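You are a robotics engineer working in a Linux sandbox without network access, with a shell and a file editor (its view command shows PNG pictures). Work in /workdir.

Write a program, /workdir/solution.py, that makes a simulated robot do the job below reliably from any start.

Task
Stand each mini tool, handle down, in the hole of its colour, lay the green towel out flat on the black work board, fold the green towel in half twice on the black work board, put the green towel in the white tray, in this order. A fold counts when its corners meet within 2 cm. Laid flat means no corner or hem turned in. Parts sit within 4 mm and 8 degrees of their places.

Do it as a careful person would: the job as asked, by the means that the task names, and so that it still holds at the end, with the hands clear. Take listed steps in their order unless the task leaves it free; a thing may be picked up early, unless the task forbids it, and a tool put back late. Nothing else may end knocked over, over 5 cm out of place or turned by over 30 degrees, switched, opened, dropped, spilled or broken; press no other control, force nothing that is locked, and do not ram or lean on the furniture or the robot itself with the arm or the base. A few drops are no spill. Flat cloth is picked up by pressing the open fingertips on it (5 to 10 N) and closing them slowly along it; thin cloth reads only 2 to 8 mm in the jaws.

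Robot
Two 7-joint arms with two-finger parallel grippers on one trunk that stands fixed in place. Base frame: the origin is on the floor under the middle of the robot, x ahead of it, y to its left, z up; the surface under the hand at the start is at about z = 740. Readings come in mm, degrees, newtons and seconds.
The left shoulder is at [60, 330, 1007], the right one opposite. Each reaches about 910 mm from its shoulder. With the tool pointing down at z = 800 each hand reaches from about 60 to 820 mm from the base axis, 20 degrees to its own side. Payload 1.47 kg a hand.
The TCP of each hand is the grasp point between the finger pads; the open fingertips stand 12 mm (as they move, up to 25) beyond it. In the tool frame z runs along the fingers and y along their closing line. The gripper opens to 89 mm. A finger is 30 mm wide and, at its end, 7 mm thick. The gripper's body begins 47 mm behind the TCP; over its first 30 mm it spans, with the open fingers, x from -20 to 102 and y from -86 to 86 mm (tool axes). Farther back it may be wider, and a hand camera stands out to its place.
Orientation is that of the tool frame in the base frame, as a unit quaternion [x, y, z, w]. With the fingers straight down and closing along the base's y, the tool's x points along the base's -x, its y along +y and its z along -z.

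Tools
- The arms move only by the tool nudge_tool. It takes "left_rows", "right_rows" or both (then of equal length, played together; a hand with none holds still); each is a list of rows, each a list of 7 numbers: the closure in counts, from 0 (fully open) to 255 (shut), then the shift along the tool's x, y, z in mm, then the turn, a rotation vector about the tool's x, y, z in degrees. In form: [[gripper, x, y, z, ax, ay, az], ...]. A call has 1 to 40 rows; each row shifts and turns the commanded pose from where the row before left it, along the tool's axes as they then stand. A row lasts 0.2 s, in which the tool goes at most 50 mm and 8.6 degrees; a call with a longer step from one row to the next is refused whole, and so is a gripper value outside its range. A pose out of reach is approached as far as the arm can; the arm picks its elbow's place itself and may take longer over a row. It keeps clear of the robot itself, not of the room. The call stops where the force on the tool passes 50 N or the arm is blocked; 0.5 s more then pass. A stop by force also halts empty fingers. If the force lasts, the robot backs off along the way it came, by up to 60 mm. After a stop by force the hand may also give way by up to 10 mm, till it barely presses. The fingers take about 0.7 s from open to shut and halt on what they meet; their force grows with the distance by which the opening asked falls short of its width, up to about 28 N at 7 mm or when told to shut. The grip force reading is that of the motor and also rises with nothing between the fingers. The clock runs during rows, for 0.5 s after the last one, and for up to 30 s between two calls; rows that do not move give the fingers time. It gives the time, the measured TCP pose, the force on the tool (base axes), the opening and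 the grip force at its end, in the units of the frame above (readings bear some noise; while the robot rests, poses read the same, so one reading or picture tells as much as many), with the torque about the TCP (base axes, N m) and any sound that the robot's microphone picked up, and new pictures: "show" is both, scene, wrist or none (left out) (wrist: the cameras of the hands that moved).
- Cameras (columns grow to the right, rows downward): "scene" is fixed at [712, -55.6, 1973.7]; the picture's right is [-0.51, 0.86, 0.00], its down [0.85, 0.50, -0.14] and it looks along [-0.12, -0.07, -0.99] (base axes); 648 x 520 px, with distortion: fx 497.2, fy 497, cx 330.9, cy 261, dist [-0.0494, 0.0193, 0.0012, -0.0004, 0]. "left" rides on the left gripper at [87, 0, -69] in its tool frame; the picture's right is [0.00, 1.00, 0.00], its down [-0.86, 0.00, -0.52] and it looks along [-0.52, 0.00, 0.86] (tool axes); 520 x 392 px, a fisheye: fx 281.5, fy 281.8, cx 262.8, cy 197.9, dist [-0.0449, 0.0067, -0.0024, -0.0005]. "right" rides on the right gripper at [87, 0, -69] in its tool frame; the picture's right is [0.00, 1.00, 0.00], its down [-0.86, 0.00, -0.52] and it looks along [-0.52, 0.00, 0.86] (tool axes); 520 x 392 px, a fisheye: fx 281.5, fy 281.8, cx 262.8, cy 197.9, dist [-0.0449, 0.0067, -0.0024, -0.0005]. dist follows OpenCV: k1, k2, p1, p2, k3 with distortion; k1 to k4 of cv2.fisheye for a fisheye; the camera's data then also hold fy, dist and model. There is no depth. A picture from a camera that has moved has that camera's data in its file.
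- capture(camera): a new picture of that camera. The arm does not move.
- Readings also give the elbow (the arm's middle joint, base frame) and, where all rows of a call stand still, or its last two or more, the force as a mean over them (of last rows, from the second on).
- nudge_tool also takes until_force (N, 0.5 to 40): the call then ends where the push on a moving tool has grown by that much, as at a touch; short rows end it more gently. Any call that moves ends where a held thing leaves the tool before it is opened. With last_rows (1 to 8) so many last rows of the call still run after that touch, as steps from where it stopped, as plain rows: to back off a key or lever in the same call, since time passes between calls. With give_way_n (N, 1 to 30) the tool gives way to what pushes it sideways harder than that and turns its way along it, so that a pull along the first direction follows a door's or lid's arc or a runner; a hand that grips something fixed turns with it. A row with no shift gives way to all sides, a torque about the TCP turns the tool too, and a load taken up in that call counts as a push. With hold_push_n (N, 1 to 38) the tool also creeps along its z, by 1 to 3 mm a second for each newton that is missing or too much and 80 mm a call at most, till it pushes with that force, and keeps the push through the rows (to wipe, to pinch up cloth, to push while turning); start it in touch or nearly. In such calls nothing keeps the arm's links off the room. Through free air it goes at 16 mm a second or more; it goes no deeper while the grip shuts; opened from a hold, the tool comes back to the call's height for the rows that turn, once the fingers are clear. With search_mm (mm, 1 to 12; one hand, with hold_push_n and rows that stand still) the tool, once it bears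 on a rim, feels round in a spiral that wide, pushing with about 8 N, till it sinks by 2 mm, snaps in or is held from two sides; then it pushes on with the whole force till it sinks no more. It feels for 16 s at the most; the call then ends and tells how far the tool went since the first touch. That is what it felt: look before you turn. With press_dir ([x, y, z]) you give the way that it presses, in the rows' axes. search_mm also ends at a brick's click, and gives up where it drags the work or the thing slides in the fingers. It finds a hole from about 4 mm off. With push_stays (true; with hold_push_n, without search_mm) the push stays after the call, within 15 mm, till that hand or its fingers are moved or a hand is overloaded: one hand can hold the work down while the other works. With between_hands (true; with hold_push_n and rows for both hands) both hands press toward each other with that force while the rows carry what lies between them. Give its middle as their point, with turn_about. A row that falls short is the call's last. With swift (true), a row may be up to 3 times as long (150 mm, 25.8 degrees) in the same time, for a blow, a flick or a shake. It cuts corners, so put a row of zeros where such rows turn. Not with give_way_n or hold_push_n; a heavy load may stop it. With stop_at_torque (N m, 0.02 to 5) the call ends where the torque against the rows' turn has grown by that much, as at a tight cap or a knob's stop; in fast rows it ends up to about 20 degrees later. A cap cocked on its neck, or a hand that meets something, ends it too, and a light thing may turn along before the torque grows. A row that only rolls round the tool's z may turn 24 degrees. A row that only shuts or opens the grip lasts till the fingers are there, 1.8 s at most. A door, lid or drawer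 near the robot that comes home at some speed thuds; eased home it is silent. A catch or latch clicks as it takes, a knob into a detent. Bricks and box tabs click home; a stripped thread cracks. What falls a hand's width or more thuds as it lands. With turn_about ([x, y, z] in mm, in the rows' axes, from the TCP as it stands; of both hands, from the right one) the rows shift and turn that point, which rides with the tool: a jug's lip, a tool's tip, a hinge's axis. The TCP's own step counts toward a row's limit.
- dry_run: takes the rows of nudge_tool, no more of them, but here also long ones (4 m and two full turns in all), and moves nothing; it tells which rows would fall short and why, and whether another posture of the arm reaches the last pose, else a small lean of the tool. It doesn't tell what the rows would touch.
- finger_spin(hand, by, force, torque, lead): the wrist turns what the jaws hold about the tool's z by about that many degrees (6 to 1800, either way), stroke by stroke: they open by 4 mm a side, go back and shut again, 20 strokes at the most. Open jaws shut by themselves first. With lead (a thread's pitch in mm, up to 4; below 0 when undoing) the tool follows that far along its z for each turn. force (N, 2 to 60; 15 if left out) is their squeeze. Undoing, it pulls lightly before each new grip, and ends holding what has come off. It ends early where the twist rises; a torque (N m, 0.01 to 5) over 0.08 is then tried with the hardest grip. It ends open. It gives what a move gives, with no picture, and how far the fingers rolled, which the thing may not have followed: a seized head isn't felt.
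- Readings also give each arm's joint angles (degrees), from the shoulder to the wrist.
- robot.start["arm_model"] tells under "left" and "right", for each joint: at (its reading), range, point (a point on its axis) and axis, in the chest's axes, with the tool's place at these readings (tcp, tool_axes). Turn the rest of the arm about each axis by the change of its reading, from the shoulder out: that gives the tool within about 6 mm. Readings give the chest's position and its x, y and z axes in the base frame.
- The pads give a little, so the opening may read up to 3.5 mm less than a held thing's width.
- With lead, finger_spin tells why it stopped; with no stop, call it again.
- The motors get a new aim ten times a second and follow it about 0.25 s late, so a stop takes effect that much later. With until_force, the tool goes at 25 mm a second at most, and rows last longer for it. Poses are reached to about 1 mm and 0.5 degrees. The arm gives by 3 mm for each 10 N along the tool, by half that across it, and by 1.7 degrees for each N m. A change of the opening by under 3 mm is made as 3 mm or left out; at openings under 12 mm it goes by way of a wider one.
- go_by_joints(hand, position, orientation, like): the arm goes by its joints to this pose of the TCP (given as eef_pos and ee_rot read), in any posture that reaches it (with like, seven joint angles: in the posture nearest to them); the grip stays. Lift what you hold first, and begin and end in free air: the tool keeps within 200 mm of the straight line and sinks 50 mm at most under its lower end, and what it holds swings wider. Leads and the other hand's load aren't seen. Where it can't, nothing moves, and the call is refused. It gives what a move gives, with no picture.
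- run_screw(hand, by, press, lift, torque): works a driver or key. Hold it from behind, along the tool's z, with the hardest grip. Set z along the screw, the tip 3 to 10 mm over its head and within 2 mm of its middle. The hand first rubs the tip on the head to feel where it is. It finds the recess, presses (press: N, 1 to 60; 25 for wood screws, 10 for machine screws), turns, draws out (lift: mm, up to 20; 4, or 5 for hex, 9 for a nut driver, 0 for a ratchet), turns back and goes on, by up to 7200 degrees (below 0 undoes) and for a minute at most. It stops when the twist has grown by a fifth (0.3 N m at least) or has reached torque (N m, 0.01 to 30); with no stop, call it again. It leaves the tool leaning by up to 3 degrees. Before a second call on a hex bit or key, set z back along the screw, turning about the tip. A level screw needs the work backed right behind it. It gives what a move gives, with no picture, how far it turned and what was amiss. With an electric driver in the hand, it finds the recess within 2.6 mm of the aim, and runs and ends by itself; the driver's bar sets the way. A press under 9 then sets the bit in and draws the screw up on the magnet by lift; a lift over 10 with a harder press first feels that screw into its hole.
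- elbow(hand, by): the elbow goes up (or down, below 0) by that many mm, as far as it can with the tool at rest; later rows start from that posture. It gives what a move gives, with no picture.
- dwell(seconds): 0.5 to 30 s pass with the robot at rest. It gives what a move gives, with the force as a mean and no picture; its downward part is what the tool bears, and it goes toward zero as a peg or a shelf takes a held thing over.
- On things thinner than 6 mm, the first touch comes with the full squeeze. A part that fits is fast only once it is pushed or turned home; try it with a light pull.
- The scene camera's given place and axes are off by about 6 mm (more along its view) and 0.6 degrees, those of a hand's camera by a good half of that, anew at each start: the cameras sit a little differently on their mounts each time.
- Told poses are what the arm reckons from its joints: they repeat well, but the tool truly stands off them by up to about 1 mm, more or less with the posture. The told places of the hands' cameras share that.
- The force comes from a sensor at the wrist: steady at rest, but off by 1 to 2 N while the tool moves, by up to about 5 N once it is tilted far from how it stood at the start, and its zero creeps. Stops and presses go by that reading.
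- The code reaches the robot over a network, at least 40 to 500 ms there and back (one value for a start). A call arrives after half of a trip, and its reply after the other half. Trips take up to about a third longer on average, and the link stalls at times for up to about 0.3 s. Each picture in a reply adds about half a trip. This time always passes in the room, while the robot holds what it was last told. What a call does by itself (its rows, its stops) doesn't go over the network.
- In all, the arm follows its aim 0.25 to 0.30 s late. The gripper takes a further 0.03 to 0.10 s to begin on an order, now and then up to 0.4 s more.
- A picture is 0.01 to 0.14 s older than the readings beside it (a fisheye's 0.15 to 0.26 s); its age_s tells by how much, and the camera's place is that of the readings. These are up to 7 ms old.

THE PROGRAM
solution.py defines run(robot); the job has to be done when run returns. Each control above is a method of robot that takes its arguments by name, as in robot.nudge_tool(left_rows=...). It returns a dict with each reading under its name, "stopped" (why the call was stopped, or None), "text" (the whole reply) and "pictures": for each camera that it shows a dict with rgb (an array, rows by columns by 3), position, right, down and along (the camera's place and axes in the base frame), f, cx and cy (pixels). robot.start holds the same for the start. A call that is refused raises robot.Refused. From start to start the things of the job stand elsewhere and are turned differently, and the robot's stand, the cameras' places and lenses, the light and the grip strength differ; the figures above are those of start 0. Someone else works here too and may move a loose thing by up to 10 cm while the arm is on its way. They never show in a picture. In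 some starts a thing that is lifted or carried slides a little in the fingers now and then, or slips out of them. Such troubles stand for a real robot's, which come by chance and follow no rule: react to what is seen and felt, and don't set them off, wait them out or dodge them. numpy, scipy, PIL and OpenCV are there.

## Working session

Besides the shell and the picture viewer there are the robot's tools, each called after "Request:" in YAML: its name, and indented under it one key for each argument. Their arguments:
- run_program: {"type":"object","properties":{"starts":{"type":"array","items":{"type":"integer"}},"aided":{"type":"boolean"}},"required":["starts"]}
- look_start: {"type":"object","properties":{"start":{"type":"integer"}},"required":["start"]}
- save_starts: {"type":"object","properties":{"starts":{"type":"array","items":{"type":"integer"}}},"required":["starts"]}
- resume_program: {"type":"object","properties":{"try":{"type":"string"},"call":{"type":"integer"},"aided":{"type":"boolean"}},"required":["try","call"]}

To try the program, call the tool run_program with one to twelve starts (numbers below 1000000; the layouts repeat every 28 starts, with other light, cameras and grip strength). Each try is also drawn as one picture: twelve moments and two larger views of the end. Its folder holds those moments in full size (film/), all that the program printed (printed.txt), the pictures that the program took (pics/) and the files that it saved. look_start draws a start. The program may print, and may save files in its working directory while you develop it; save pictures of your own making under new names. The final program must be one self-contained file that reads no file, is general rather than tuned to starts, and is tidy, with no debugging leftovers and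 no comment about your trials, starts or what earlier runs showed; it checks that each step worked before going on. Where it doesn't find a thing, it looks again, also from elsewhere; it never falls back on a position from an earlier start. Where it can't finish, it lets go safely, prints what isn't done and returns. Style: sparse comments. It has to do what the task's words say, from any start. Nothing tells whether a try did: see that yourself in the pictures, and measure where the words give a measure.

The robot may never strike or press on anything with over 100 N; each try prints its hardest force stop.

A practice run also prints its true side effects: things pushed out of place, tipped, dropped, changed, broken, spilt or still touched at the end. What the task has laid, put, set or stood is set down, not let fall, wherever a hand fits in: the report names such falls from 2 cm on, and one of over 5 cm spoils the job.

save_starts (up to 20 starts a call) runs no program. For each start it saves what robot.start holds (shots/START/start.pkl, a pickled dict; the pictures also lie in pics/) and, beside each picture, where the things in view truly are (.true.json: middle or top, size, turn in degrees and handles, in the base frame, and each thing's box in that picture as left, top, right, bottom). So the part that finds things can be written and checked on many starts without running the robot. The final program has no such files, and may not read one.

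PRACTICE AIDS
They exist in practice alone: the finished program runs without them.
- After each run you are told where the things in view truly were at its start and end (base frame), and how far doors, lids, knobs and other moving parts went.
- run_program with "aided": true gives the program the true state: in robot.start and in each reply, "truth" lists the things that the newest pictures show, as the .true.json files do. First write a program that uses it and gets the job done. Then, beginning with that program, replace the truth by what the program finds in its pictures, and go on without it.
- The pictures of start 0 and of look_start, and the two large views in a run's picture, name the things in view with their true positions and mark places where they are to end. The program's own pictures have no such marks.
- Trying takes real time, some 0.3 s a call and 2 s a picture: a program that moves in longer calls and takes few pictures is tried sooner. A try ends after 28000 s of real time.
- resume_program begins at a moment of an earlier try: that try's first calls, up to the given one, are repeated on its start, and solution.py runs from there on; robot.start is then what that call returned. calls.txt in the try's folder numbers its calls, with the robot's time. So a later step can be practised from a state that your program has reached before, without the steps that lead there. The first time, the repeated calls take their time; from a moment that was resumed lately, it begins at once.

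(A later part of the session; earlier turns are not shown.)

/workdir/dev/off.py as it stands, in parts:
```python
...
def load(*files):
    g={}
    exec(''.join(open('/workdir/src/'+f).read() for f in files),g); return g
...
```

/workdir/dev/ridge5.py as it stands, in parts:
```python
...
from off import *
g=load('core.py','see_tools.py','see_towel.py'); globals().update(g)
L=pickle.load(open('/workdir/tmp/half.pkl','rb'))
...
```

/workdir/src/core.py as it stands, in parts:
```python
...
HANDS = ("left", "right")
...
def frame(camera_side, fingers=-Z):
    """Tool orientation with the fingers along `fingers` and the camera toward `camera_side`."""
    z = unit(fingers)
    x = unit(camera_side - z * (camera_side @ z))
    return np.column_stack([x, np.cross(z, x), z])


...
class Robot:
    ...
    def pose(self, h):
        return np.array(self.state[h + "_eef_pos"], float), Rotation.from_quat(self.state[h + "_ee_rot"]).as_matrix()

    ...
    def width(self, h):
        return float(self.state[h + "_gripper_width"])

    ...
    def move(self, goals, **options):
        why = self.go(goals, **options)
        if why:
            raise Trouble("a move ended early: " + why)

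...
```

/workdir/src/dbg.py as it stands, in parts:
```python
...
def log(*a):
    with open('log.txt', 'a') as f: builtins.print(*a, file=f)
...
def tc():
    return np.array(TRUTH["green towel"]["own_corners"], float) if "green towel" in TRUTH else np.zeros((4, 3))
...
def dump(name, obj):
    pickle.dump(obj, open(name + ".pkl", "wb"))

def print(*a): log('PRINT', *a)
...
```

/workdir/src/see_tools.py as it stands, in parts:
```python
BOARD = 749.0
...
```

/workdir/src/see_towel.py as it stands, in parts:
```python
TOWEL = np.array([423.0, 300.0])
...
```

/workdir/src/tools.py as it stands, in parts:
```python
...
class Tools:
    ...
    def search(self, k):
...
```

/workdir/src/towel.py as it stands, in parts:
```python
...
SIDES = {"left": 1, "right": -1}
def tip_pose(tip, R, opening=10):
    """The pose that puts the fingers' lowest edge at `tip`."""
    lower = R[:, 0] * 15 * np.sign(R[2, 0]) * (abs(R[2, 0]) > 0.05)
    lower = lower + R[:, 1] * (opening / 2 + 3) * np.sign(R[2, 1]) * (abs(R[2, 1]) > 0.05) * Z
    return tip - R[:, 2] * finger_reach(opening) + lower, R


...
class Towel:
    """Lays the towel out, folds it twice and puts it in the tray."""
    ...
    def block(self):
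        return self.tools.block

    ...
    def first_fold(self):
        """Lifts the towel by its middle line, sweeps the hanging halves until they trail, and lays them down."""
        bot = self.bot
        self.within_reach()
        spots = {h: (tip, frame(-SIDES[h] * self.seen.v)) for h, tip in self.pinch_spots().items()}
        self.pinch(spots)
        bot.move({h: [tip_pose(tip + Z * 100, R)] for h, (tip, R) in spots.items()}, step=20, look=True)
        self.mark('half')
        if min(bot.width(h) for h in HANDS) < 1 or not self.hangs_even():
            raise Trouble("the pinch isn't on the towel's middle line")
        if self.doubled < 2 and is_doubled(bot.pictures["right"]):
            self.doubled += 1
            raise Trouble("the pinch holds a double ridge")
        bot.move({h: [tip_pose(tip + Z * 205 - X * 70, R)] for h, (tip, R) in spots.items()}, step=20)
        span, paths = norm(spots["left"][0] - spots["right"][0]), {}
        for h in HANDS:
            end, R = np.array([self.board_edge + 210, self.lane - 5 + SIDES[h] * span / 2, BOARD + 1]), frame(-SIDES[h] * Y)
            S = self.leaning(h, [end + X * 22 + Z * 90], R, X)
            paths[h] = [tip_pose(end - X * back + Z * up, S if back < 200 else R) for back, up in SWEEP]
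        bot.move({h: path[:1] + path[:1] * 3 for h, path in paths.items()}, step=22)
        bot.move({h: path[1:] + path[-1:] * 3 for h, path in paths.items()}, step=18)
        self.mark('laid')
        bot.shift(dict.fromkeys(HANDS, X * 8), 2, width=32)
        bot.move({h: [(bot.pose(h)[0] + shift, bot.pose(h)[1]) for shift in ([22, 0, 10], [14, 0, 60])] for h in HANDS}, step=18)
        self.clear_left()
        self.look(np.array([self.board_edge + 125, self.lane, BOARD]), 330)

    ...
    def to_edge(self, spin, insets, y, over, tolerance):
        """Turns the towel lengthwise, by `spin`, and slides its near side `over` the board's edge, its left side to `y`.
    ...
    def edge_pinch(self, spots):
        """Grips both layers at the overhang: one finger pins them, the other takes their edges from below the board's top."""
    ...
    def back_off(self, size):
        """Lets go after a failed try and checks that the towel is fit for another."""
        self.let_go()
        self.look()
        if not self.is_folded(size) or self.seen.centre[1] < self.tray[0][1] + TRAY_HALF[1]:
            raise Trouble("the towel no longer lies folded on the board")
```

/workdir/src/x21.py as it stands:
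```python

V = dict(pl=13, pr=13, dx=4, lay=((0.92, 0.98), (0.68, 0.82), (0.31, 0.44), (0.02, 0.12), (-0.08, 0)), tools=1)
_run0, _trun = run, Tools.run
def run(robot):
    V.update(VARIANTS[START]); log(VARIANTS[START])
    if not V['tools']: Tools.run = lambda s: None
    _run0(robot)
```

View /workdir/tmp/s.png

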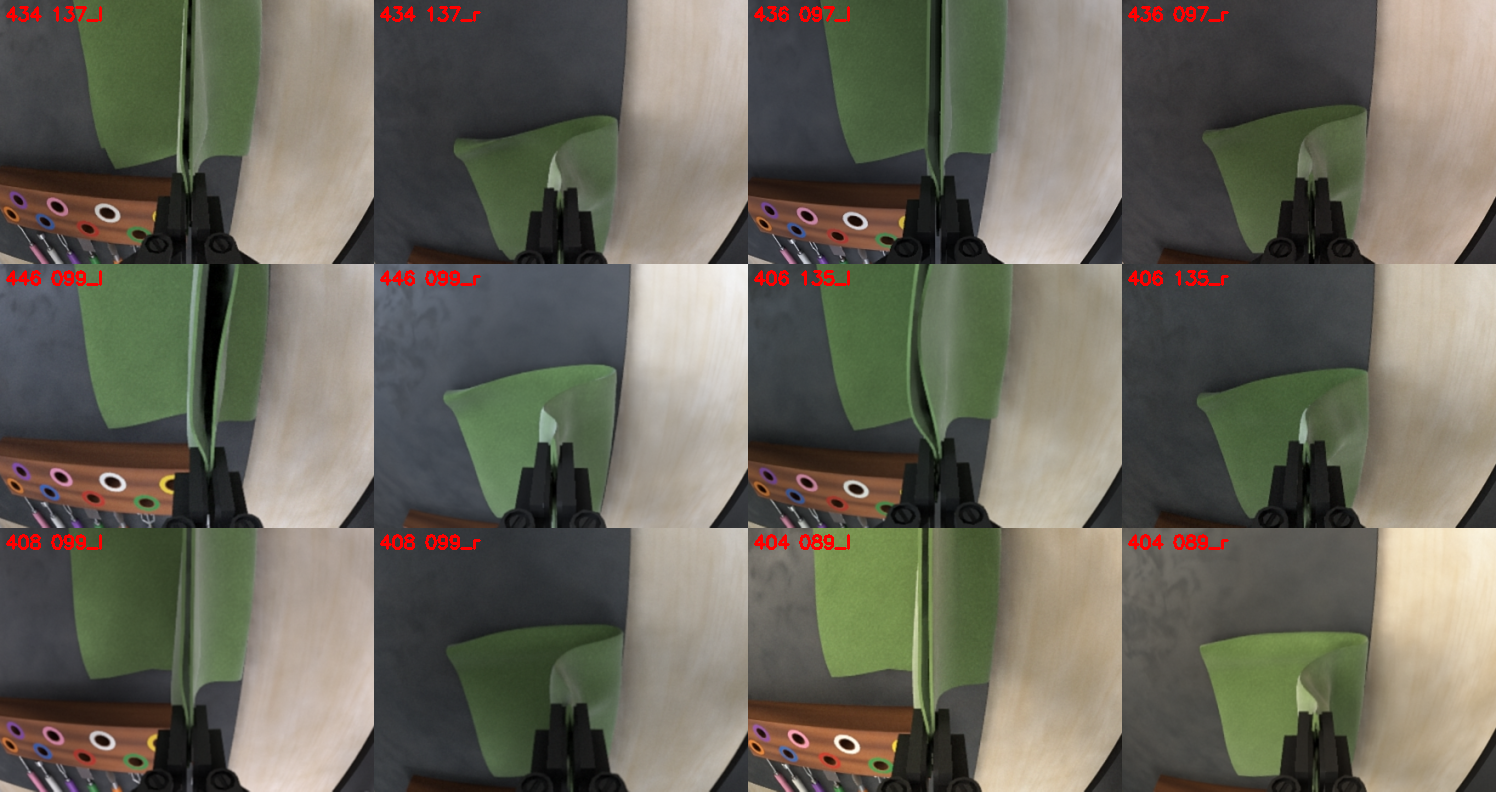

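```bash
cd /workdir; cat > dev/skew.py <<'E'
import sys,glob,re,json,numpy as np
S=json.load(open('/workdir/src/S.json'))
rows=[]
for d in sorted(glob.glob('/workdir/runs/0[456]*_start*')):
    n=int(d.split('/')[-1][:3])
    if n<int(sys.argv[1]): continue
    try: L=[l.strip() for l in open(d+'/log.txt')]
    except: continue
    tr=lambda l:np.array(eval(re.search(r'true (\[\[.*?\]\])',l)[1]),float)
    def hs(l): return [[float(x) for x in re.findall(r'-?\d+\.?\d*',p)] for p in l.split(' | ')]
    k=[i for i,l in enumerate(L) if l.startswith('far [')]
    if not k: continue
    k=k[0]; get=lambda p:[l for l in L[:k] if l.startswith(p)][-1]
    try: o,c,s,r,u=map(get,('overhang','closed','shut','raised','up t'))
    except: continue
    t0,t1,t2,t3=tr(o),tr(s),tr(u),tr(L[k]); C,R=hs(c),hs(r)
    if len(C)<2: continue
    f=lambda t:(t[0]-t[3])[1]
    g=[l for l in L if l.startswith('GAP2')]; e=[l for l in L if l.startswith('GAP3')]
    mx=lambda g:int(re.search(r'MAX (\d+)',g[0])[1]) if g else -1
    rows.append([n,int(d.split('start')[1].split('_')[0]),S[str(int(d.split('start')[1].split('_')[0])%28)],f(t0),f(t1)-f(t0),f(t2)-f(t0),f(t3)-f(t0),C[0][4],C[1][4],R[0][4],R[1][4],C[0][1]-C[1][1],R[0][1]-C[0][1],R[1][1]-C[1][1],C[0][0]-C[1][0],t0[1][1]-R[0][1],C[0][6],C[1][6],t0[1][0]-t0[2][0],mx(g),mx(e)])
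A=np.array(rows); names='run start s f0 dshut dup dfar cFl cFr rFl rFr span dyl dyr dx inset wl wr c12x F2 END'.split()
np.set_printoptions(precision=1,suppress=True,linewidth=200)
print(len(A)); print(' '.join('%6s'%n for n in names[2:]))
for s in sorted(set(A[:,2])): print(' '.join('%6.1f'%x for x in A[A[:,2]==s].mean(0)[2:]),(A[:,2]==s).sum(),'bad',(A[A[:,2]==s,6]>4).sum())
print(' '.join('%6.2f'%np.corrcoef(A[:,i],A[:,6])[0,1] for i in range(2,len(names))))
for r in A[A[:,6]>4]: print(' '.join('%6.1f'%x for x in r[2:]),r[:2])
E
python3 dev/skew.py 48
```

```text
49
     s     f0  dshut    dup   dfar    cFl    cFr    rFl    rFr   span    dyl    dyr     dx  inset     wl     wr   c12x     F2    END
-100.0   10.0    1.5    3.5    4.0    0.6   -1.2    0.6   -0.6  161.8    2.0    0.4    0.1   19.2    3.6    3.3    3.5   16.5   16.9 15 bad 6
 -50.0    9.0    0.3    0.0    0.7    0.7   -0.7    0.2   -0.0  162.3    1.6   -0.2    0.0   20.1    2.9    2.7    4.3   13.0   10.0 3 bad 0
   0.0    7.1    0.2    0.3    1.0    3.0   -2.8    2.1   -2.3  161.8    1.0    0.0   -0.8   19.3    4.2    3.8    4.3   15.0    8.2 22 bad 2
  50.0    7.1    0.0    0.4    1.1    1.3   -1.8    0.7   -0.8  161.9    0.9   -0.6   -1.0   19.6    4.3    2.9    4.9   14.7   13.7 7 bad 0
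 100.0    8.5    0.0    0.0    1.5   -0.1   -0.3   -0.0   -0.1  160.8    0.6   -1.1    1.1   19.6    2.7    2.7    3.0   15.5   16.0 2 bad 0
 -0.38   0.09   0.62   0.92   1.00  -0.03  -0.14   0.11  -0.14  -0.06   0.46   0.25   0.19   0.16  -0.32   0.02  -0.01   0.59   0.33
   0.0    6.0    1.0    5.0    7.0    2.7   -1.9    2.4   -2.8  162.1    1.2    0.1    0.4   18.0    2.8    6.8    4.0   27.0   -1.0 [ 48. 282.]
   0.0   -1.0    1.0    1.0    6.0   16.0  -16.4   17.2  -16.9  161.4    0.4   -0.1   -2.1   22.2    2.8    4.3   10.0   15.0   -1.0 [ 48. 286.]
-100.0   14.0    0.0    7.0    7.0   -0.3   -1.9    0.4   -0.6  161.7    2.3    0.9    0.6   19.3    3.6    4.4    3.0   20.0   21.0 [ 66. 406.]
-100.0    9.0    0.0    4.0    6.0   -0.2   -1.3   -0.6    0.0  161.8    2.6    0.7    0.5   20.0    3.2    2.8    4.0   16.0   17.0 [ 66. 418.]
-100.0   13.0   15.0   15.0   14.0   -0.5   -1.7   -0.1   -0.3  162.7    2.9    0.5   -0.6   19.3    2.9    2.9    2.0   26.0   29.0 [ 66. 434.]
-100.0   11.0    1.0    7.0    7.0    1.7   -2.5    2.5   -2.7  160.7    2.6    0.8    1.2   18.6    3.2    2.7    3.0   18.0   22.0 [ 66. 436.]
-100.0    9.0    2.0    8.0    8.0    0.9   -2.5    1.9   -2.2  162.1    1.2    0.5   -0.7   20.2    2.7    2.7    2.0   19.0   20.0 [ 66. 446.]
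-100.0    8.0    0.0    6.0    7.0   -0.2   -1.5    0.4    0.0  160.8    1.8    0.4    0.9   19.5    3.2    2.7    3.0   18.0   20.0 [ 66. 464.]
```

```bash
cd /workdir; python3 - <<'E'
import glob,re,json,numpy as np
S=json.load(open('src/S.json'))
for d in sorted(glob.glob('runs/0[56]*_start*')):
    n=int(d[5:8]); st=int(d.split('start')[1].split('_')[0])
    if n<50: continue
    try: L=[l.strip() for l in open(d+'/log.txt')]
    except: continue
    k=[i for i,l in enumerate(L) if l.startswith('far [')]
    if not k: continue
    k=k[0]; get=lambda p:[l for l in L[:k] if l.startswith(p)]
    if not get('closed') or not get('overhang'): continue
    F=lambda l:'/'.join('%.1f'%float(re.findall(r'-?\d+\.?\d*',p)[4]) for p in l.split(' | '))
    tr=lambda l:np.array(eval(re.search(r'true (\[\[.*?\]\])',l)[1]),float)
    a,b=tr(get('overhang')[-1]),tr(L[k])
    print(n,st,S[str(st%28)],'closed',F(get('closed')[-1]),'raised',F(get('raised')[-1]),'TENS',['/'.join(eval(l[5:])) for l in get('TENS')][-2:],'skew %d'%((b[0]-b[3])[1]-(a[0]-a[3])[1]),'rot %d'%((b[0]-b[1])[1]-(a[0]-a[1])[1]))
E
```

```text
53 332 50 closed 1.3/-2.3 raised 0.6/-0.4 TENS ['-0.3/-0.3', '-0.7/0.6'] skew 0 rot 5
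53 333 50 closed 0.9/-0.2 raised -0.4/0.8 TENS ['0.0/0.4', '-1.3/1.7'] skew 1 rot 4
53 334 -100 closed 0.6/-0.3 raised -0.1/0.1 TENS ['-0.1/0.0', '0.0/0.1'] skew 0 rot 9
53 335 50 closed 0.1/-0.9 raised -0.1/-0.4 TENS ['-0.1/0.3', '-0.4/0.1'] skew 3 rot 19
53 336 0 closed 1.6/-2.2 raised 1.1/-1.1 TENS ['-0.1/0.3', '-0.5/0.7'] skew 0 rot 6
53 337 0 closed -0.1/0.5 raised -0.1/-0.1 TENS ['-0.5/0.5', '-0.9/1.0'] skew -1 rot 5
53 338 0 closed 1.3/-1.3 raised 0.5/-1.1 TENS ['-1.6/0.9', '-0.8/0.3'] skew 1 rot 9
53 339 -50 closed 0.8/-1.1 raised 0.2/-0.2 TENS ['-0.5/0.5', '-2.0/1.9'] skew 0 rot 7
53 340 0 closed 1.5/-0.7 raised 0.5/-0.8 TENS ['-0.3/0.1', '-0.3/0.3'] skew 0 rot 4
53 341 100 closed 0.4/-1.0 raised 0.2/-0.5 TENS ['-0.8/0.5', '-0.4/0.2'] skew 2 rot 17
53 342 0 closed 2.3/-1.7 raised 1.3/-1.3 TENS ['0.1/0.1', '0.4/-0.2'] skew -1 rot 11
53 343 0 closed 0.7/-1.6 raised -0.7/-0.5 TENS ['-0.6/0.0', '-1.3/0.5'] skew 1 rot 4
65 361 50 closed -0.4/0.1 raised -0.7/0.0 TENS ['-1.0/-0.3'] skew 1 rot 4
66 404 -100 closed 1.5/-1.8 raised 0.3/-0.6 TENS ['-1.2/1.3', '-1.3/1.4'] skew 0 rot 6
66 406 -100 closed -0.3/-1.9 raised 0.4/-0.6 TENS ['0.1/-0.4', '0.4/-0.4'] skew 7 rot 32
66 408 -100 closed 0.1/-0.2 raised -0.3/0.6 TENS ['-0.6/0.8', '-1.7/1.9'] skew 3 rot 17
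66 418 -100 closed -0.2/-1.3 raised -0.6/0.0 TENS ['-1.7/1.4', '-1.7/1.3'] skew 6 rot 23
66 432 -100 closed 0.8/-1.8 raised 1.0/-0.6 TENS ['0.3/0.2', '0.4/-0.5'] skew -1 rot 7
66 434 -100 closed -0.5/-1.7 raised -0.1/-0.3 TENS ['-0.3/0.0', '-0.6/0.4'] skew 14 rot 38
66 436 -100 closed 1.7/-2.5 raised 2.5/-2.7 TENS ['-0.6/1.1', '-0.9/1.2'] skew 7 rot 30
66 446 -100 closed 0.9/-2.5 raised 1.9/-2.2 TENS ['-0.3/0.4', '0.6/-0.5'] skew 8 rot 24
66 460 -100 closed -0.3/-0.5 raised 0.1/0.2 TENS ['-1.8/1.5', '-0.2/0.1'] skew 2 rot 14
66 462 -100 closed 0.2/0.5 raised -0.4/0.1 TENS ['-0.7/0.1', '-0.7/0.1'] skew 1 rot 7
66 464 -100 closed -0.2/-1.5 raised 0.4/0.0 TENS ['-0.4/0.5', '0.0/0.3'] skew 7 rot 24
66 474 -100 closed 0.6/-0.6 raised -0.1/-0.2 TENS ['-0.8/0.8', '-0.1/0.3'] skew 4 rot 21
```

```bash
cd /workdir; ls runs/066_start434 runs/053_start336; sed -n 112,122p runs/066_start434/calls.txt | cut -c1-260; cat > dev/f1s.py <<'E'
import glob,re,json,numpy as np
S=json.load(open('/workdir/src/S.json')); D={}
for d in sorted(glob.glob('/workdir/runs/0[456]*_start*')):
    n=int(d.split('/')[-1][:3]); st=int(d.split('start')[1].split('_')[0])
    if n<48: continue
    try: L=[l for l in open(d+'/log.txt') if l.startswith('GAP1')]
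    except: continue
    if L:
        v=[int(x) for x in re.findall(r'-?\d+',L[0][11:])[:4]]; D.setdefault(S[str(st%28)],[]).append(v)
for s in sorted(D): print(s,len(D[s]),np.median(D[s],0),sorted(v[0] for v in D[s]),sorted(v[2] for v in D[s]))
E
python3 dev/f1s.py; cat dev/off.py
```

```text
runs/053_start336:
calls.txt
film
film.png
log.txt
pics
printed.txt
solution.py

runs/066_start434:
calls.txt
film
film.png
log.txt
pics
printed.txt
solution.py
112 278.6 s nudge_tool
113 283.0 s go_by_joints
114 284.4 s nudge_tool
115 287.9 s nudge_tool
116 289.1 s nudge_tool
117 290.7 s nudge_tool
118 296.9 s nudge_tool
119 298.1 s nudge_tool
120 300.0 s nudge_tool
121 303.3 s nudge_tool
122 306.4 s go_by_joints
-100 15 [10. -4.  5. -4.] [8, 8, 9, 9, 9, 9, 9, 10, 10, 10, 11, 11, 12, 13, 14] [4, 4, 4, 4, 4, 4, 5, 5, 5, 5, 5, 5, 6, 6, 7]
-50 3 [ 9. -4.  5. -3.] [8, 9, 11] [5, 5, 6]
0 23 [ 8. -4.  5. -4.] [0, 1, 5, 6, 6, 6, 6, 6, 7, 7, 7, 8, 8, 8, 8, 9, 9, 9, 10, 10, 10, 11, 12] [-3, 2, 3, 3, 3, 3, 4, 4, 4, 4, 4, 5, 5, 5, 5, 5, 5, 5, 6, 6, 6, 7, 15]
50 7 [ 9. -4.  5. -4.] [0, 3, 9, 9, 10, 10, 13] [2, 3, 3, 5, 6, 6, 8]
100 2 [ 8.5 -4.5  5.  -3.5] [8, 9] [4, 6]
import sys,json,glob,pickle,time,os
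import numpy as np, cv2
np.set_printoptions(precision=1,suppress=True,linewidth=170)
def load(*files):
    g={}
    exec(''.join(open('/workdir/src/'+f).read() for f in files),g); return g
def pic(path):
    path=path.replace('.png','')
    j=json.load(open(path+'.json')); j['rgb']=cv2.imread(path+'.png')[...,::-1].copy(); return j
S=json.load(open('/workdir/src/S.json'))
```

```bash
cd /workdir; cat > dev/skew2.py <<'E'
import sys,glob,re,json,numpy as np
S=json.load(open('/workdir/src/S.json'))
rows=[]
for d in sorted(glob.glob('/workdir/runs/0[4567]*_start*')):
    n=int(d.split('/')[-1][:3]); st=int(d.split('start')[1].split('_')[0])
    if n<int(sys.argv[1]): continue
    try: L=[l.strip() for l in open(d+'/log.txt')]
    except: continue
    tr=lambda l:np.array(eval(re.search(r'true (\[\[.*?\]\])',l)[1]),float)
    def hs(l): return [[float(x) for x in re.findall(r'-?\d+\.?\d*',p)] for p in l.split(' | ')]
    k=[i for i,l in enumerate(L) if l.startswith('far [')]
    if not k: continue
    k=k[0]; get=lambda p:[l for l in L[:k] if l.startswith(p)][-1]
    try: o,c,s,r,u=map(get,('overhang','closed','shut','raised','up t'))
    except: continue
    t0,t1,t2,t3=tr(o),tr(s),tr(u),tr(L[k]); C,R=hs(c),hs(r)
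    if len(C)<2: continue
    rows.append([n,st,S[str(st%28)],(t3[0]-t3[1])[1]-(t0[0]-t0[1])[1],(t3[0]-t3[3])[1]-(t0[0]-t0[3])[1],R[0][0]-t0[1][0],R[0][0]-t0[2][0],t0[1][1]-R[0][1],t0[2][1]-R[0][1],t1[0][0]-t0[0][0],t1[3][0]-t0[3][0],t2[0][0]-t0[0][0],t2[3][0]-t0[3][0],t2[1][2]-R[0][2]+25,t2[2][2]-R[0][2]+25,t2[1][1]-R[0][1],t2[2][1]-R[0][1],C[0][6],R[0][6],R[1][6],R[0][0]-R[1][0]])
A=np.array(rows); names='run start s rot skew depT depB inT inB shT shB upT upB hT hB yT yB cwl wl wr dx'.split()
print(' '.join('%5s'%n for n in names))
for r in A[np.argsort(A[:,3])]: print(' '.join('%5.0f'%x if i<3 else '%5.1f'%x for i,x in enumerate(r)))
print(' '.join('%5.2f'%np.corrcoef(A[:,i],A[:,3])[0,1] for i in range(len(names))))
E
python3 dev/skew2.py 49; grep -n "spot + X \* [0-9]*, height" src/towel_v*.py runs/04[5-9]_start*0/solution.py | cut -c1-150
```

```text
  run start     s   rot  skew  depT  depB   inT   inB   shT   shB   upT   upB    hT    hB    yT    yB   cwl    wl    wr    dx
   49   306  -100   3.0   1.0  31.3  37.3  18.0  16.0   2.0   2.0   5.0   5.0  16.4  16.4  20.0  15.0   2.7   2.3   2.3   0.6
   49   304    50   4.0   0.0  30.9  32.9  18.0  15.0   4.0   3.0   4.0   4.0  18.3  17.3  16.0  14.0   2.8   2.8   2.8  -2.7
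   53   333    50   4.0   1.0  30.0  34.0  18.8  12.8   3.0   2.0   3.0   3.0  18.4  17.4  15.8  11.8   4.4   3.2   2.9  -0.2
   53   343     0   4.0   1.0  30.9  33.9  17.1  13.1   1.0   1.0   1.0   1.0  16.0  17.0  16.1  13.1   4.4   3.2   2.9  -2.8
   53   340     0   4.0   0.0  32.9  34.9  16.7  19.7   2.0   2.0   4.0   5.0  16.9  14.9  13.7  16.7   4.3   3.1   2.9  -2.5
   65   361    50   4.0   1.0  28.2  34.2  17.6   9.6   0.0   0.0   1.0   1.0  18.7  17.7  15.6   7.6   4.9   3.2   2.9  -2.6
   53   337     0   5.0  -1.0  30.4  34.4  18.3  13.3   0.0   0.0   4.0   4.0  19.2  17.2  16.3  11.3   4.4   2.8   2.8  -1.1
   53   332    50   5.0   0.0  30.2  34.2  19.9  15.9   3.0   2.0   3.0   2.0  18.1  15.1  16.9  14.9   3.6   3.1   3.1   0.4
   49   311   -50   6.0   1.0  28.7  34.7  18.5  13.5   0.0  -1.0   1.0   0.0  18.7  16.7  16.5  10.5   2.7   2.3   2.7  -0.6
   49   310     0   6.0  -1.0  28.8  33.8  18.8  14.8   0.0   0.0   2.0   2.0  17.8  17.8  16.8  12.8   3.2   2.7   2.7  -1.1
   53   336     0   6.0   0.0  30.2  33.2  21.2  17.2   1.0   1.0   2.0   3.0  18.1  17.1  19.2  17.2   4.0   2.8   2.8  -1.6
   66   404  -100   6.0   0.0  29.8  33.8  20.7  15.7  -1.0   0.0   0.0   0.0  19.1  15.1  17.7  15.7   8.3   2.9   2.9   0.3
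   49   308     0   6.0   0.0  28.2  34.2  19.8  15.8  -1.0  -1.0   0.0   0.0  18.6  17.6  17.8  14.8   3.7   2.8   2.8   0.0
   53   339   -50   7.0   0.0  34.3  38.3  20.7  15.7   3.0   3.0   4.0   4.0  17.1  14.1  17.7  12.7   3.2   2.8   2.8   2.7
   66   432  -100   7.0  -1.0  32.6  37.6  19.1  15.1   2.0   2.0   5.0   5.0  18.4  15.4  16.1  12.1   3.7   2.8   2.8   1.5
   49   309     0   7.0   0.0  33.3  36.3  18.4  14.4   2.0   1.0   4.0   3.0  18.5  16.5  15.4  11.4   2.8   2.5   2.8  -0.6
   66   462  -100   7.0   1.0  32.7  34.7  17.2  12.2  -1.0   0.0   0.0   1.0  17.2  15.2  14.2  11.2   4.0   2.8   3.1   0.3
   49   305    50   8.0   0.0  30.4  33.4  18.2  13.2   0.0   0.0   0.0   0.0  16.6  16.6  15.2  11.2   7.5   2.4   2.7   0.2
   53   334  -100   9.0   0.0  31.2  34.2  18.9  13.9   0.0   1.0   2.0   3.0  18.1  17.1  15.9  11.9   2.9   2.9   2.9   0.9
   53   338     0   9.0   1.0  30.3  35.3  19.3  14.3   2.0   2.0   4.0   5.0  18.2  16.2  15.3  12.3   3.6   2.6   2.6  -0.3
   49   312     0   9.0   1.0  31.5  33.5  20.0  15.0  -1.0  -1.0   2.0   2.0  19.1  17.1  17.0  15.0   3.3   2.6   3.3   0.4
   53   342     0  11.0  -1.0  31.1  34.1  20.7  15.7   2.0   2.0   2.0   2.0  19.2  16.2  16.7  13.7   4.0   2.8   2.8   0.5
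   49   303     0  12.0   3.0  26.7  35.7  24.5  18.5  -1.0   0.0   0.0   1.0  19.8  16.8  21.5  17.5   2.8   2.8   2.8  -1.0
   49   302     0  13.0   2.0  33.1  37.1  19.7  15.7   5.0   5.0   6.0   6.0  16.6  15.6  16.7  11.7   2.9   2.4   2.9  -0.9
   49   307    50  13.0   3.0  24.5  36.5  26.0  20.0   0.0   0.0   1.0   2.0  20.5  14.5  21.0  17.0   3.6   3.3   2.4   0.3
   66   460  -100  14.0   2.0  32.6  36.6  20.2  13.2   1.0   1.0   6.0   5.0  19.2  16.2  16.2  10.2   2.8   2.8   2.8   0.3
   49   313   100  16.0   1.0  30.4  33.4  19.1  14.1   2.0   2.0   4.0   4.0  18.3  16.3  15.1  12.1   2.7   2.4   2.7   0.6
   53   341   100  17.0   2.0  32.8  35.8  20.1  14.1   3.0   2.0   3.0   2.0  18.1  15.1  15.1  10.1   2.7   2.4   2.7   2.2
   66   408  -100  17.0   3.0  31.7  34.7  19.9  14.9   2.0   2.0   4.0   4.0  18.3  16.3  14.9  11.9   2.8   2.4   2.8   1.3
   53   335    50  19.0   3.0  32.6  35.6  18.4  15.4   3.0   3.0   2.0   3.0  18.3  15.3  14.4  12.4   3.2   2.4   2.8  -0.7
   66   474  -100  21.0   4.0  32.1  36.1  20.0  15.0   2.0   2.0   4.0   4.0  18.7  15.7  16.0  12.0   2.8   2.5   2.8   0.9
   66   418  -100  23.0   6.0  32.6  36.6  20.0  12.0   3.0   3.0   0.0   2.0  18.9  15.9  16.0  11.0   3.2   2.5   2.8   1.0
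   66   464  -100  24.0   7.0  31.6  34.6  19.5  15.5   4.0   3.0   0.0   2.0  17.7  13.7  15.5  12.5   3.2   2.4   2.7   0.7
   66   446  -100  24.0   8.0  35.3  37.3  20.2  15.2   5.0   3.0  -1.0   2.0  18.1  15.1  15.2  12.2   2.7   2.4   2.7   0.3
   66   436  -100  30.0   7.0  33.1  36.1  18.6  12.6   4.0   3.0  -3.0   1.0  19.5  15.5  12.6  10.6   3.2   2.4   2.7   1.5
   66   406  -100  32.0   7.0  32.4  35.4  19.3  14.3   4.0   2.0  -3.0   0.0  19.1  15.1  15.3  10.3   3.6   2.3   3.1   0.6
   66   434  -100  38.0  14.0  33.2  35.2  19.3  15.3 -10.0   2.0 -11.0   2.0  19.6  14.6  14.3  13.3   2.9   2.3   2.9   0.8
 0.56  0.58 -0.40  1.00  0.91  0.39  0.29  0.18 -0.04 -0.05  0.43 -0.63 -0.15  0.38 -0.52 -0.37 -0.25 -0.32 -0.59  0.01  0.45
src/towel_v6.py:315:        pins = {h: at_height(spot + X * 34, height) for h, spot in spots.items()}
src/towel_v7.py:321:        pins = {h: at_height(spot + X * 34, height) for h, spot in spots.items()}
src/towel_v8.py:324:        pins = {h: at_height(spot + X * 34, height) for h, spot in spots.items()}
runs/049_start310/solution.py:1257:        pins = {h: at_height(spot + X * 34, height) for h, spot in spots.items()}
```

```bash
cd /workdir/src; cp towel_v8.py towel.py; python3 - <<'E'
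s=open('towel.py').read()
s=s.replace("spot + X * 34, height","spot + X * V['pin'], height")
s=s.replace("for shift in ([22, 0, 10], [14, 0, 60])]","for shift in V['rel']]")
open('towel.py','w').write(s)
open('x29.py','w').write('''
V.update(pin=34, rel=([22, 0, 10], [14, 0, 60]))
def _trials(s):
    bot, R = s.bot, frame(-Y)
    for pin, inset in V['seq']:
        V['pin'] = pin
        try:
            spots = s.to_edge(-90, (inset, TOWEL[0] / 2 - 30), s.block.holes[:, 1].min() - 70, 13, 2.5)
            t0 = tc()
            s.edge_pinch(dict(zip(HANDS, spots)))
            t2, p, w = tc(), bot.pose('left')[0], [bot.width(h) for h in HANDS]
            tips = {h: np.array([s.board_edge - 30, bot.pose(h)[0][1] + SIDES[h], BOARD]) for h in HANDS}
            bot.move({h: [tip_pose(tip + [x, 0, z], R) for x, z in [(25, 35), (0, 25)]] for h, tip in tips.items()}, step=16)
            t3 = tc(); d = lambda t, a, b: (t[a] - t[b])[1]
            log('TRIAL', 'P%d/%d dep%.0f rot%.0f skew%.0f(%.0f) w%.1f/%.1f h%.0f/%.0f' % (pin, inset, p[0] - t0[1][0], d(t3, 0, 1) - d(t0, 0, 1), d(t3, 0, 3) - d(t0, 0, 3), d(t0, 0, 3), *w, t2[1][2] - p[2] + 25, t2[2][2] - p[2] + 25))
        except Trouble as t:
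            log('TRIAL', 'P%d/%d FAIL %s' % (pin, inset, str(t)[:30]))
        s.back_off(TOWEL / [2, 1])
    raise SystemError('done')
Towel.second_fold = _trials
''')
import json
starts=[404,408,418,432,436,446,460,464]
rels=[([22,0,0],[40,0,0],[34,0,60]),([10,0,-1.5],[40,0,-1.5],[34,0,60]),([10,0,-3],[40,0,-3],[34,0,60]),([22,0,3],[40,0,3],[34,0,60])]
A=[(30,18),(27,18),(30,24),(34,18)]
json.dump({s:dict(tools=0,rel=rels[(i+i//4)%4],seq=[A[(i+k)%3] for k in range(3)]+[A[3]]) for i,s in enumerate(starts)},open('v.json','w'))
E
python3 mkx.py v.json core.py dbg.py see_tools.py tools.py dbg_tools.py see_towel.py towel.py dbg_towel.py main.py x21.py x29.py
```

```text
built [404, 408, 418, 432, 436, 446, 460, 464]
```

Request:
run_program:
  starts: [404,408,418,432,436,446,460,464]
  aided: true

```text
start 404: the program ran to its end; ended at 367 s after 161 calls; force stops 0; side effects: none; picture: runs/067_start404/film.png
truly, at the start (base frame, mm): mini trowel middle [485.0, 130.0, 756.0], turned 179.0 degrees; mini dibber middle [529.0, 134.0, 756.0], turned 179.0 degrees; mini rake middle [573.0, 132.0, 758.0], turned 179.0 degrees; mini brush middle [617.0, 136.0, 756.0], turned 178.0 degrees; mini spade middle [661.0, 134.0, 756.0], turned 179.0 degrees; mini lifter middle [705.0, 133.0, 756.0], turned 179.0 degrees; mini tamper middle [749.0, 138.0, 756.0], turned 179.0 degrees; mini pick middle [793.0, 132.0, 756.0], turned 180.0 degrees; green towel middle [725.0, -255.0, 750.0], its own corners [[531.0, -73.0, 750.0], [492.0, -370.0, 752.0], [911.0, -429.0, 750.0], [949.0, -132.0, 750.0]], 100% lying open; black work board top [725.0, -235.0, 749.0], turned -90.0 degrees; tray top [625.0, -560.0, 753.0], turned -90.0 degrees; white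 tray middle [625.0, -560.0, 764.0], turned -90.0 degrees
truly, at the end (base frame, mm): mini trowel middle [485.0, 130.0, 756.0], turned 179.0 degrees; mini dibber middle [529.0, 134.0, 756.0], turned 179.0 degrees; mini rake middle [573.0, 132.0, 758.0], turned 179.0 degrees; mini brush middle [617.0, 136.0, 756.0], turned 178.0 degrees; mini spade middle [661.0, 134.0, 756.0], turned 179.0 degrees; mini lifter middle [705.0, 133.0, 756.0], turned 179.0 degrees; mini tamper middle [749.0, 138.0, 756.0], turned 179.0 degrees; mini pick middle [793.0, 132.0, 756.0], turned 180.0 degrees; green towel middle [540.0, -188.0, 749.0], its own corners [[691.0, -80.0, 751.0], [393.0, -93.0, 749.0], [392.0, -95.0, 741.0], [688.0, -87.0, 750.0]], 53% lying open; black work board top [725.0, -235.0, 749.0], turned -90.0 degrees; tray top [625.0, -560.0, 753.0], turned -90.0 degrees; tool block middle [640.0, -7.0, 769.0], turned 0.0 degrees; black work board middle [725.0, -235.0, 744.0], turned -90.0 degrees

start 408: the program ran to its end; ended at 318 s after 126 calls; force stops 0; side effects: none; picture: runs/067_start408/film.png
truly, at the start (base frame, mm): mini trowel middle [485.0, 130.0, 756.0], turned 179.0 degrees; mini dibber middle [529.0, 134.0, 756.0], turned 179.0 degrees; mini rake middle [573.0, 132.0, 758.0], turned 179.0 degrees; mini brush middle [617.0, 136.0, 756.0], turned 178.0 degrees; mini spade middle [661.0, 134.0, 756.0], turned 179.0 degrees; mini lifter middle [705.0, 133.0, 756.0], turned 179.0 degrees; mini tamper middle [749.0, 138.0, 756.0], turned 179.0 degrees; mini pick middle [793.0, 132.0, 756.0], turned 180.0 degrees; green towel middle [664.0, -220.0, 750.0], its own corners [[437.0, -80.0, 750.0], [459.0, -380.0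, 752.0], [881.0, -353.0, 750.0], [859.0, -54.0, 750.0]], 100% lying open; black work board top [725.0, -235.0, 749.0], turned -90.0 degrees; tray top [625.0, -560.0, 753.0], turned -90.0 degrees; tool block middle [640.0, -7.0, 769.0], turned 0.0 degrees; black work board middle [725.0, -235.0, 744.0], turned -90.0 degrees
truly, at the end (base frame, mm): mini trowel middle [485.0, 130.0, 756.0], turned 179.0 degrees; mini dibber middle [529.0, 134.0, 756.0], turned 179.0 degrees; mini rake middle [573.0, 132.0, 758.0], turned 179.0 degrees; mini brush middle [617.0, 136.0, 756.0], turned 178.0 degrees; mini spade middle [661.0, 134.0, 756.0], turned 179.0 degrees; mini lifter middle [705.0, 133.0, 756.0], turned 179.0 degrees; mini tamper middle [749.0, 138.0, 756.0], turned 179.0 degrees; mini pick middle [793.0, 132.0, 756.0], turned 180.0 degrees; green towel middle [630.0, -212.0, 751.0], its own corners [[593.0, -46.0, 750.0], [484.0, -304.0, 755.0], [480.0, -315.0, 750.0], [587.0, -46.0, 750.0]], 54% lying open; black work board top [725.0, -235.0, 749.0], turned -90.0 degrees; tray top [625.0, -560.0, 753.0], turned -90.0 degrees; white tray middle [625.0, -560.0, 764.0], turned -90.0 degrees

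start 418: the program ran to its end; ended at 355 s after 126 calls; force stops 0; side effects: none; picture: runs/067_start418/film.png
truly, at the start (base frame, mm): mini trowel middle [485.0, 130.0, 756.0], turned 179.0 degrees; mini dibber middle [529.0, 134.0, 756.0], turned 179.0 degrees; mini rake middle [573.0, 132.0, 758.0], turned 179.0 degrees; mini brush middle [617.0, 136.0, 756.0], turned 178.0 degrees; mini spade middle [661.0, 134.0, 756.0], turned 179.0 degrees; mini lifter middle [705.0, 133.0, 756.0], turned 179.0 degrees; mini tamper middle [749.0, 138.0, 756.0], turned 179.0 degrees; mini pick middle [793.0, 132.0, 756.0], turned 180.0 degrees; green towel middle [659.0, -216.0, 750.0], its own corners [[454.0, -46.0, 750.0], [434.0, -346.0, 752.0], [855.0, -378.0, 750.0], [875.0, -79.0, 750.0]], 100% lying open; black work board top [725.0, -235.0, 749.0], turned -90.0 degrees; tray top [625.0, -560.0, 753.0], turned -90.0 degrees
truly, at the end (base frame, mm): mini trowel middle [485.0, 130.0, 756.0], turned 179.0 degrees; mini dibber middle [529.0, 134.0, 756.0], turned 179.0 degrees; mini rake middle [573.0, 132.0, 758.0], turned 179.0 degrees; mini brush middle [617.0, 136.0, 756.0], turned 178.0 degrees; mini spade middle [661.0, 134.0, 756.0], turned 179.0 degrees; mini lifter middle [705.0, 133.0, 756.0], turned 179.0 degrees; mini tamper middle [749.0, 138.0, 756.0], turned 179.0 degrees; mini pick middle [793.0, 132.0, 756.0], turned 180.0 degrees; green towel middle [636.0, -244.0, 752.0], its own corners [[572.0, -88.0, 751.0], [495.0, -343.0, 754.0], [496.0, -346.0, 750.0], [580.0, -94.0, 750.0]], 51% lying open; black work board top [725.0, -235.0, 749.0], turned -90.0 degrees; tray top [625.0, -560.0, 753.0], turned -90.0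 degrees; white tray middle [625.0, -560.0, 764.0], turned -90.0 degrees

start 432: the program ran to its end; ended at 411 s after 177 calls; force stops 0; side effects: none; picture: runs/067_start432/film.png
truly, at the start (base frame, mm): mini trowel middle [485.0, 130.0, 756.0], turned 179.0 degrees; mini dibber middle [529.0, 134.0, 756.0], turned 179.0 degrees; mini rake middle [573.0, 132.0, 758.0], turned 179.0 degrees; mini brush middle [617.0, 136.0, 756.0], turned 178.0 degrees; mini spade middle [661.0, 134.0, 756.0], turned 179.0 degrees; mini lifter middle [705.0, 133.0, 756.0], turned 179.0 degrees; mini tamper middle [749.0, 138.0, 756.0], turned 179.0 degrees; mini pick middle [793.0, 132.0, 756.0], turned 180.0 degrees; green towel middle [725.0, -255.0, 750.0], its own corners [[531.0, -73.0, 750.0], [492.0, -370.0, 752.0], [911.0, -429.0, 750.0], [949.0, -132.0, 750.0]], 100% lying open; black work board top [725.0, -235.0, 749.0], turned -90.0 degrees; tray top [625.0, -560.0, 753.0], turned -90.0 degrees; tool block middle [640.0, -7.0, 769.0], turned 0.0 degrees
truly, at the end (base frame, mm): mini trowel middle [485.0, 130.0, 756.0], turned 179.0 degrees; mini dibber middle [529.0, 134.0, 756.0], turned 179.0 degrees; mini rake middle [573.0, 132.0, 758.0], turned 179.0 degrees; mini brush middle [617.0, 136.0, 756.0], turned 178.0 degrees; mini spade middle [661.0, 134.0, 756.0], turned 179.0 degrees; mini lifter middle [705.0, 133.0, 756.0], turned 179.0 degrees; mini tamper middle [749.0, 138.0, 756.0], turned 179.0 degrees; mini pick middle [793.0, 132.0, 756.0], turned 180.0 degrees; green towel middle [534.0, -189.0, 749.0], its own corners [[671.0, -63.0, 750.0], [379.0, -105.0, 752.0], [391.0, -104.0, 741.0], [685.0, -88.0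, 750.0]], 52% lying open; black work board top [725.0, -235.0, 749.0], turned -90.0 degrees; tray top [625.0, -560.0, 753.0], turned -90.0 degrees; tool block middle [640.0, -7.0, 769.0], turned 0.0 degrees; black work board middle [725.0, -235.0, 744.0], turned -90.0 degrees
truly, parts that move: light switch rocker turns from -7 (shut) to 7 (open) degrees: 7 at the start, 7 to 7 on the way, 7 at the end

start 436: the program ran to its end; ended at 341 s after 127 calls; force stops 0; side effects: none; picture: runs/067_start436/film.png
truly, at the start (base frame, mm): mini trowel middle [485.0, 130.0, 756.0], turned 179.0 degrees; mini dibber middle [529.0, 134.0, 756.0], turned 179.0 degrees; mini rake middle [573.0, 132.0, 758.0], turned 179.0 degrees; mini brush middle [617.0, 136.0, 756.0], turned 178.0 degrees; mini spade middle [661.0, 134.0, 756.0], turned 179.0 degrees; mini lifter middle [705.0, 133.0, 756.0], turned 179.0 degrees; mini tamper middle [749.0, 138.0, 756.0], turned 179.0 degrees; mini pick middle [793.0, 132.0, 756.0], turned 180.0 degrees; green towel middle [664.0, -220.0, 750.0], its own corners [[437.0, -80.0, 750.0], [459.0, -380.0, 752.0], [881.0, -353.0, 750.0], [859.0, -54.0, 750.0]], 100% lying open; black work board top [725.0, -235.0, 749.0], turned -90.0 degrees; tray top [625.0, -560.0, 753.0], turned -90.0 degrees; tool block middle [640.0, -7.0, 769.0], turned 0.0 degrees; black work board middle [725.0, -235.0, 744.0], turned -90.0 degrees; white tray middle [625.0, -560.0, 764.0], turned -90.0 degrees
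truly, at the end (base frame, mm): mini trowel middle [485.0, 130.0, 756.0], turned 179.0 degrees; mini dibber middle [529.0, 134.0, 756.0], turned 179.0 degrees; mini rake middle [573.0, 132.0, 758.0], turned 179.0 degrees; mini brush middle [617.0, 136.0, 756.0], turned 178.0 degrees; mini spade middle [661.0, 134.0, 756.0], turned 179.0 degrees; mini lifter middle [705.0, 133.0, 756.0], turned 179.0 degrees; mini tamper middle [749.0, 138.0, 756.0], turned 179.0 degrees; mini pick middle [793.0, 132.0, 756.0], turned 180.0 degrees; green towel middle [668.0, -244.0, 751.0], its own corners [[579.0, -81.0, 750.0], [565.0, -375.0, 754.0], [565.0, -397.0, 750.0], [562.0, -110.0, 750.0]], 55% lying open; black work board top [725.0, -235.0, 749.0], turned -90.0 degrees; tray top [625.0, -560.0, 753.0], turned -90.0 degrees; white tray middle [625.0, -560.0, 764.0], turned -90.0 degrees
truly, parts that move: light switch rocker turns from -7 (shut) to 7 (open) degrees: 7 at the start, 7 to 7 on the way, 7 at the end

start 446: the program ran to its end; ended at 396 s after 176 calls; force stops 0; side effects: none; picture: runs/067_start446/film.png
truly, at the start (base frame, mm): mini trowel middle [485.0, 130.0, 756.0], turned 179.0 degrees; mini dibber middle [529.0, 134.0, 756.0], turned 179.0 degrees; mini rake middle [573.0, 132.0, 758.0], turned 179.0 degrees; mini brush middle [617.0, 136.0, 756.0], turned 178.0 degrees; mini spade middle [661.0, 134.0, 756.0], turned 179.0 degrees; mini lifter middle [705.0, 133.0, 756.0], turned 179.0 degrees; mini tamper middle [749.0, 138.0, 756.0], turned 179.0 degrees; mini pick middle [793.0, 132.0, 756.0], turned 180.0 degrees; green towel middle [659.0, -216.0, 750.0], its own corners [[454.0, -46.0, 750.0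], [434.0, -346.0, 752.0], [855.0, -378.0, 750.0], [875.0, -79.0, 750.0]], 100% lying open; black work board top [725.0, -235.0, 749.0], turned -90.0 degrees; tray top [625.0, -560.0, 753.0], turned -90.0 degrees; tool block middle [640.0, -7.0, 769.0], turned 0.0 degrees; black work board middle [725.0, -235.0, 744.0], turned -90.0 degrees
truly, at the end (base frame, mm): mini trowel middle [485.0, 130.0, 756.0], turned 179.0 degrees; mini dibber middle [529.0, 134.0, 756.0], turned 179.0 degrees; mini rake middle [573.0, 132.0, 758.0], turned 179.0 degrees; mini brush middle [617.0, 136.0, 756.0], turned 178.0 degrees; mini spade middle [661.0, 134.0, 756.0], turned 179.0 degrees; mini lifter middle [705.0, 133.0, 756.0], turned 179.0 degrees; mini tamper middle [749.0, 138.0, 756.0], turned 179.0 degrees; mini pick middle [793.0, 132.0, 756.0], turned 180.0 degrees; green towel middle [538.0, -191.0, 750.0], its own corners [[671.0, -60.0, 750.0], [379.0, -107.0, 751.0], [396.0, -105.0, 741.0], [692.0, -95.0, 750.0]], 53% lying open; black work board top [725.0, -235.0, 749.0], turned -90.0 degrees; tray top [625.0, -560.0, 753.0], turned -90.0 degrees; tool block middle [640.0, -7.0, 769.0], turned 0.0 degrees; black work board middle [725.0, -235.0, 744.0], turned -90.0 degrees
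truly, parts that move: light switch rocker turns from -7 (shut) to 7 (open) degrees: 7 at the start, 7 to 7 on the way, 7 at the end

start 460: the program ran to its end; ended at 356 s after 158 calls; force stops 0; side effects: none; picture: runs/067_start460/film.png
truly, at the start (base frame, mm): mini trowel middle [485.0, 130.0, 756.0], turned 179.0 degrees; mini dibber middle [529.0, 134.0, 756.0], turned 179.0 degrees; mini rake middle [573.0, 132.0, 758.0], turned 179.0 degrees; mini brush middle [617.0, 136.0, 756.0], turned 178.0 degrees; mini spade middle [661.0, 134.0, 756.0], turned 179.0 degrees; mini lifter middle [705.0, 133.0, 756.0], turned 179.0 degrees; mini tamper middle [749.0, 138.0, 756.0], turned 179.0 degrees; mini pick middle [793.0, 132.0, 756.0], turned 180.0 degrees; green towel middle [725.0, -255.0, 750.0], its own corners [[531.0, -73.0, 750.0], [492.0, -370.0, 752.0], [911.0, -429.0, 750.0], [949.0, -132.0, 750.0]], 100% lying open; black work board top [725.0, -235.0, 749.0], turned -90.0 degrees; tray top [625.0, -560.0, 753.0], turned -90.0 degrees; tool block middle [640.0, -7.0, 769.0], turned 0.0 degrees; black work board middle [725.0, -235.0, 744.0], turned -90.0 degrees
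truly, at the end (base frame, mm): mini trowel middle [485.0, 130.0, 756.0], turned 179.0 degrees; mini dibber middle [529.0, 134.0, 756.0], turned 179.0 degrees; mini rake middle [573.0, 132.0, 758.0], turned 179.0 degrees; mini brush middle [617.0, 136.0, 756.0], turned 178.0 degrees; mini spade middle [661.0, 134.0, 756.0], turned 179.0 degrees; mini lifter middle [705.0, 133.0, 756.0], turned 179.0 degrees; mini tamper middle [749.0, 138.0, 756.0], turned 179.0 degrees; mini pick middle [793.0, 132.0, 756.0], turned 180.0 degrees; green towel middle [536.0, -183.0, 749.0], its own corners [[675.0, -58.0, 750.0], [384.0, -101.0, 752.0], [388.0, -103.0, 741.0], [681.0, -77.0, 750.0]], 52% lying open; black work board top [725.0, -235.0, 749.0], turned -90.0 degrees; tray top [625.0, -560.0, 753.0], turned -90.0 degrees; tool block middle [640.0, -7.0, 769.0], turned 0.0 degrees; black work board middle [725.0, -235.0, 744.0], turned -90.0 degrees
truly, parts that move: light switch rocker turns from -7 (shut) to 7 (open) degrees: 7 at the start, 7 to 7 on the way, 7 at the end

start 464: the program ran to its end; ended at 370 s after 164 calls; force stops 0; side effects: none; picture: runs/067_start464/film.png
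truly, at the start (base frame, mm): mini trowel middle [485.0, 130.0, 756.0], turned 179.0 degrees; mini dibber middle [529.0, 134.0, 756.0], turned 179.0 degrees; mini rake middle [573.0, 132.0, 758.0], turned 179.0 degrees; mini brush middle [617.0, 136.0, 756.0], turned 178.0 degrees; mini spade middle [661.0, 134.0, 756.0], turned 179.0 degrees; mini lifter middle [705.0, 133.0, 756.0], turned 179.0 degrees; mini tamper middle [749.0, 138.0, 756.0], turned 179.0 degrees; mini pick middle [793.0, 132.0, 756.0], turned 180.0 degrees; green towel middle [664.0, -220.0, 750.0], its own corners [[437.0, -80.0, 750.0], [459.0, -380.0, 752.0], [881.0, -353.0, 750.0], [859.0, -54.0, 750.0]], 100% lying open; black work board top [725.0, -235.0, 749.0], turned -90.0 degrees; tray top [625.0, -560.0, 753.0], turned -90.0 degrees; tool block middle [640.0, -7.0, 769.0], turned 0.0 degrees; black work board middle [725.0, -235.0, 744.0], turned -90.0 degrees
truly, at the end (base frame, mm): mini trowel middle [485.0, 130.0, 756.0], turned 179.0 degrees; mini dibber middle [529.0, 134.0, 756.0], turned 179.0 degrees; mini rake middle [573.0, 132.0, 758.0], turned 179.0 degrees; mini brush middle [617.0, 136.0, 756.0], turned 178.0 degrees; mini spade middle [661.0, 134.0, 756.0], turned 179.0 degrees; mini lifter middle [705.0, 133.0, 756.0], turned 179.0 degrees; mini tamper middle [749.0, 138.0, 756.0], turned 179.0 degrees; mini pick middle [793.0, 132.0, 756.0], turned 180.0 degrees; green towel middle [542.0, -189.0, 750.0], its own corners [[693.0, -81.0, 751.0], [395.0, -94.0, 746.0], [396.0, -94.0, 744.0], [692.0, -93.0, 750.0]], 51% lying open; black work board top [725.0, -235.0, 749.0], turned -90.0 degrees; tray top [625.0, -560.0, 753.0], turned -90.0 degrees; tool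 block middle [640.0, -7.0, 769.0], turned 0.0 degrees; black work board middle [725.0, -235.0, 744.0], turned -90.0 degrees
truly, parts that move: light switch rocker turns from -7 (shut) to 7 (open) degrees: 7 at the start, 7 to 7 on the way, 7 at the end
```

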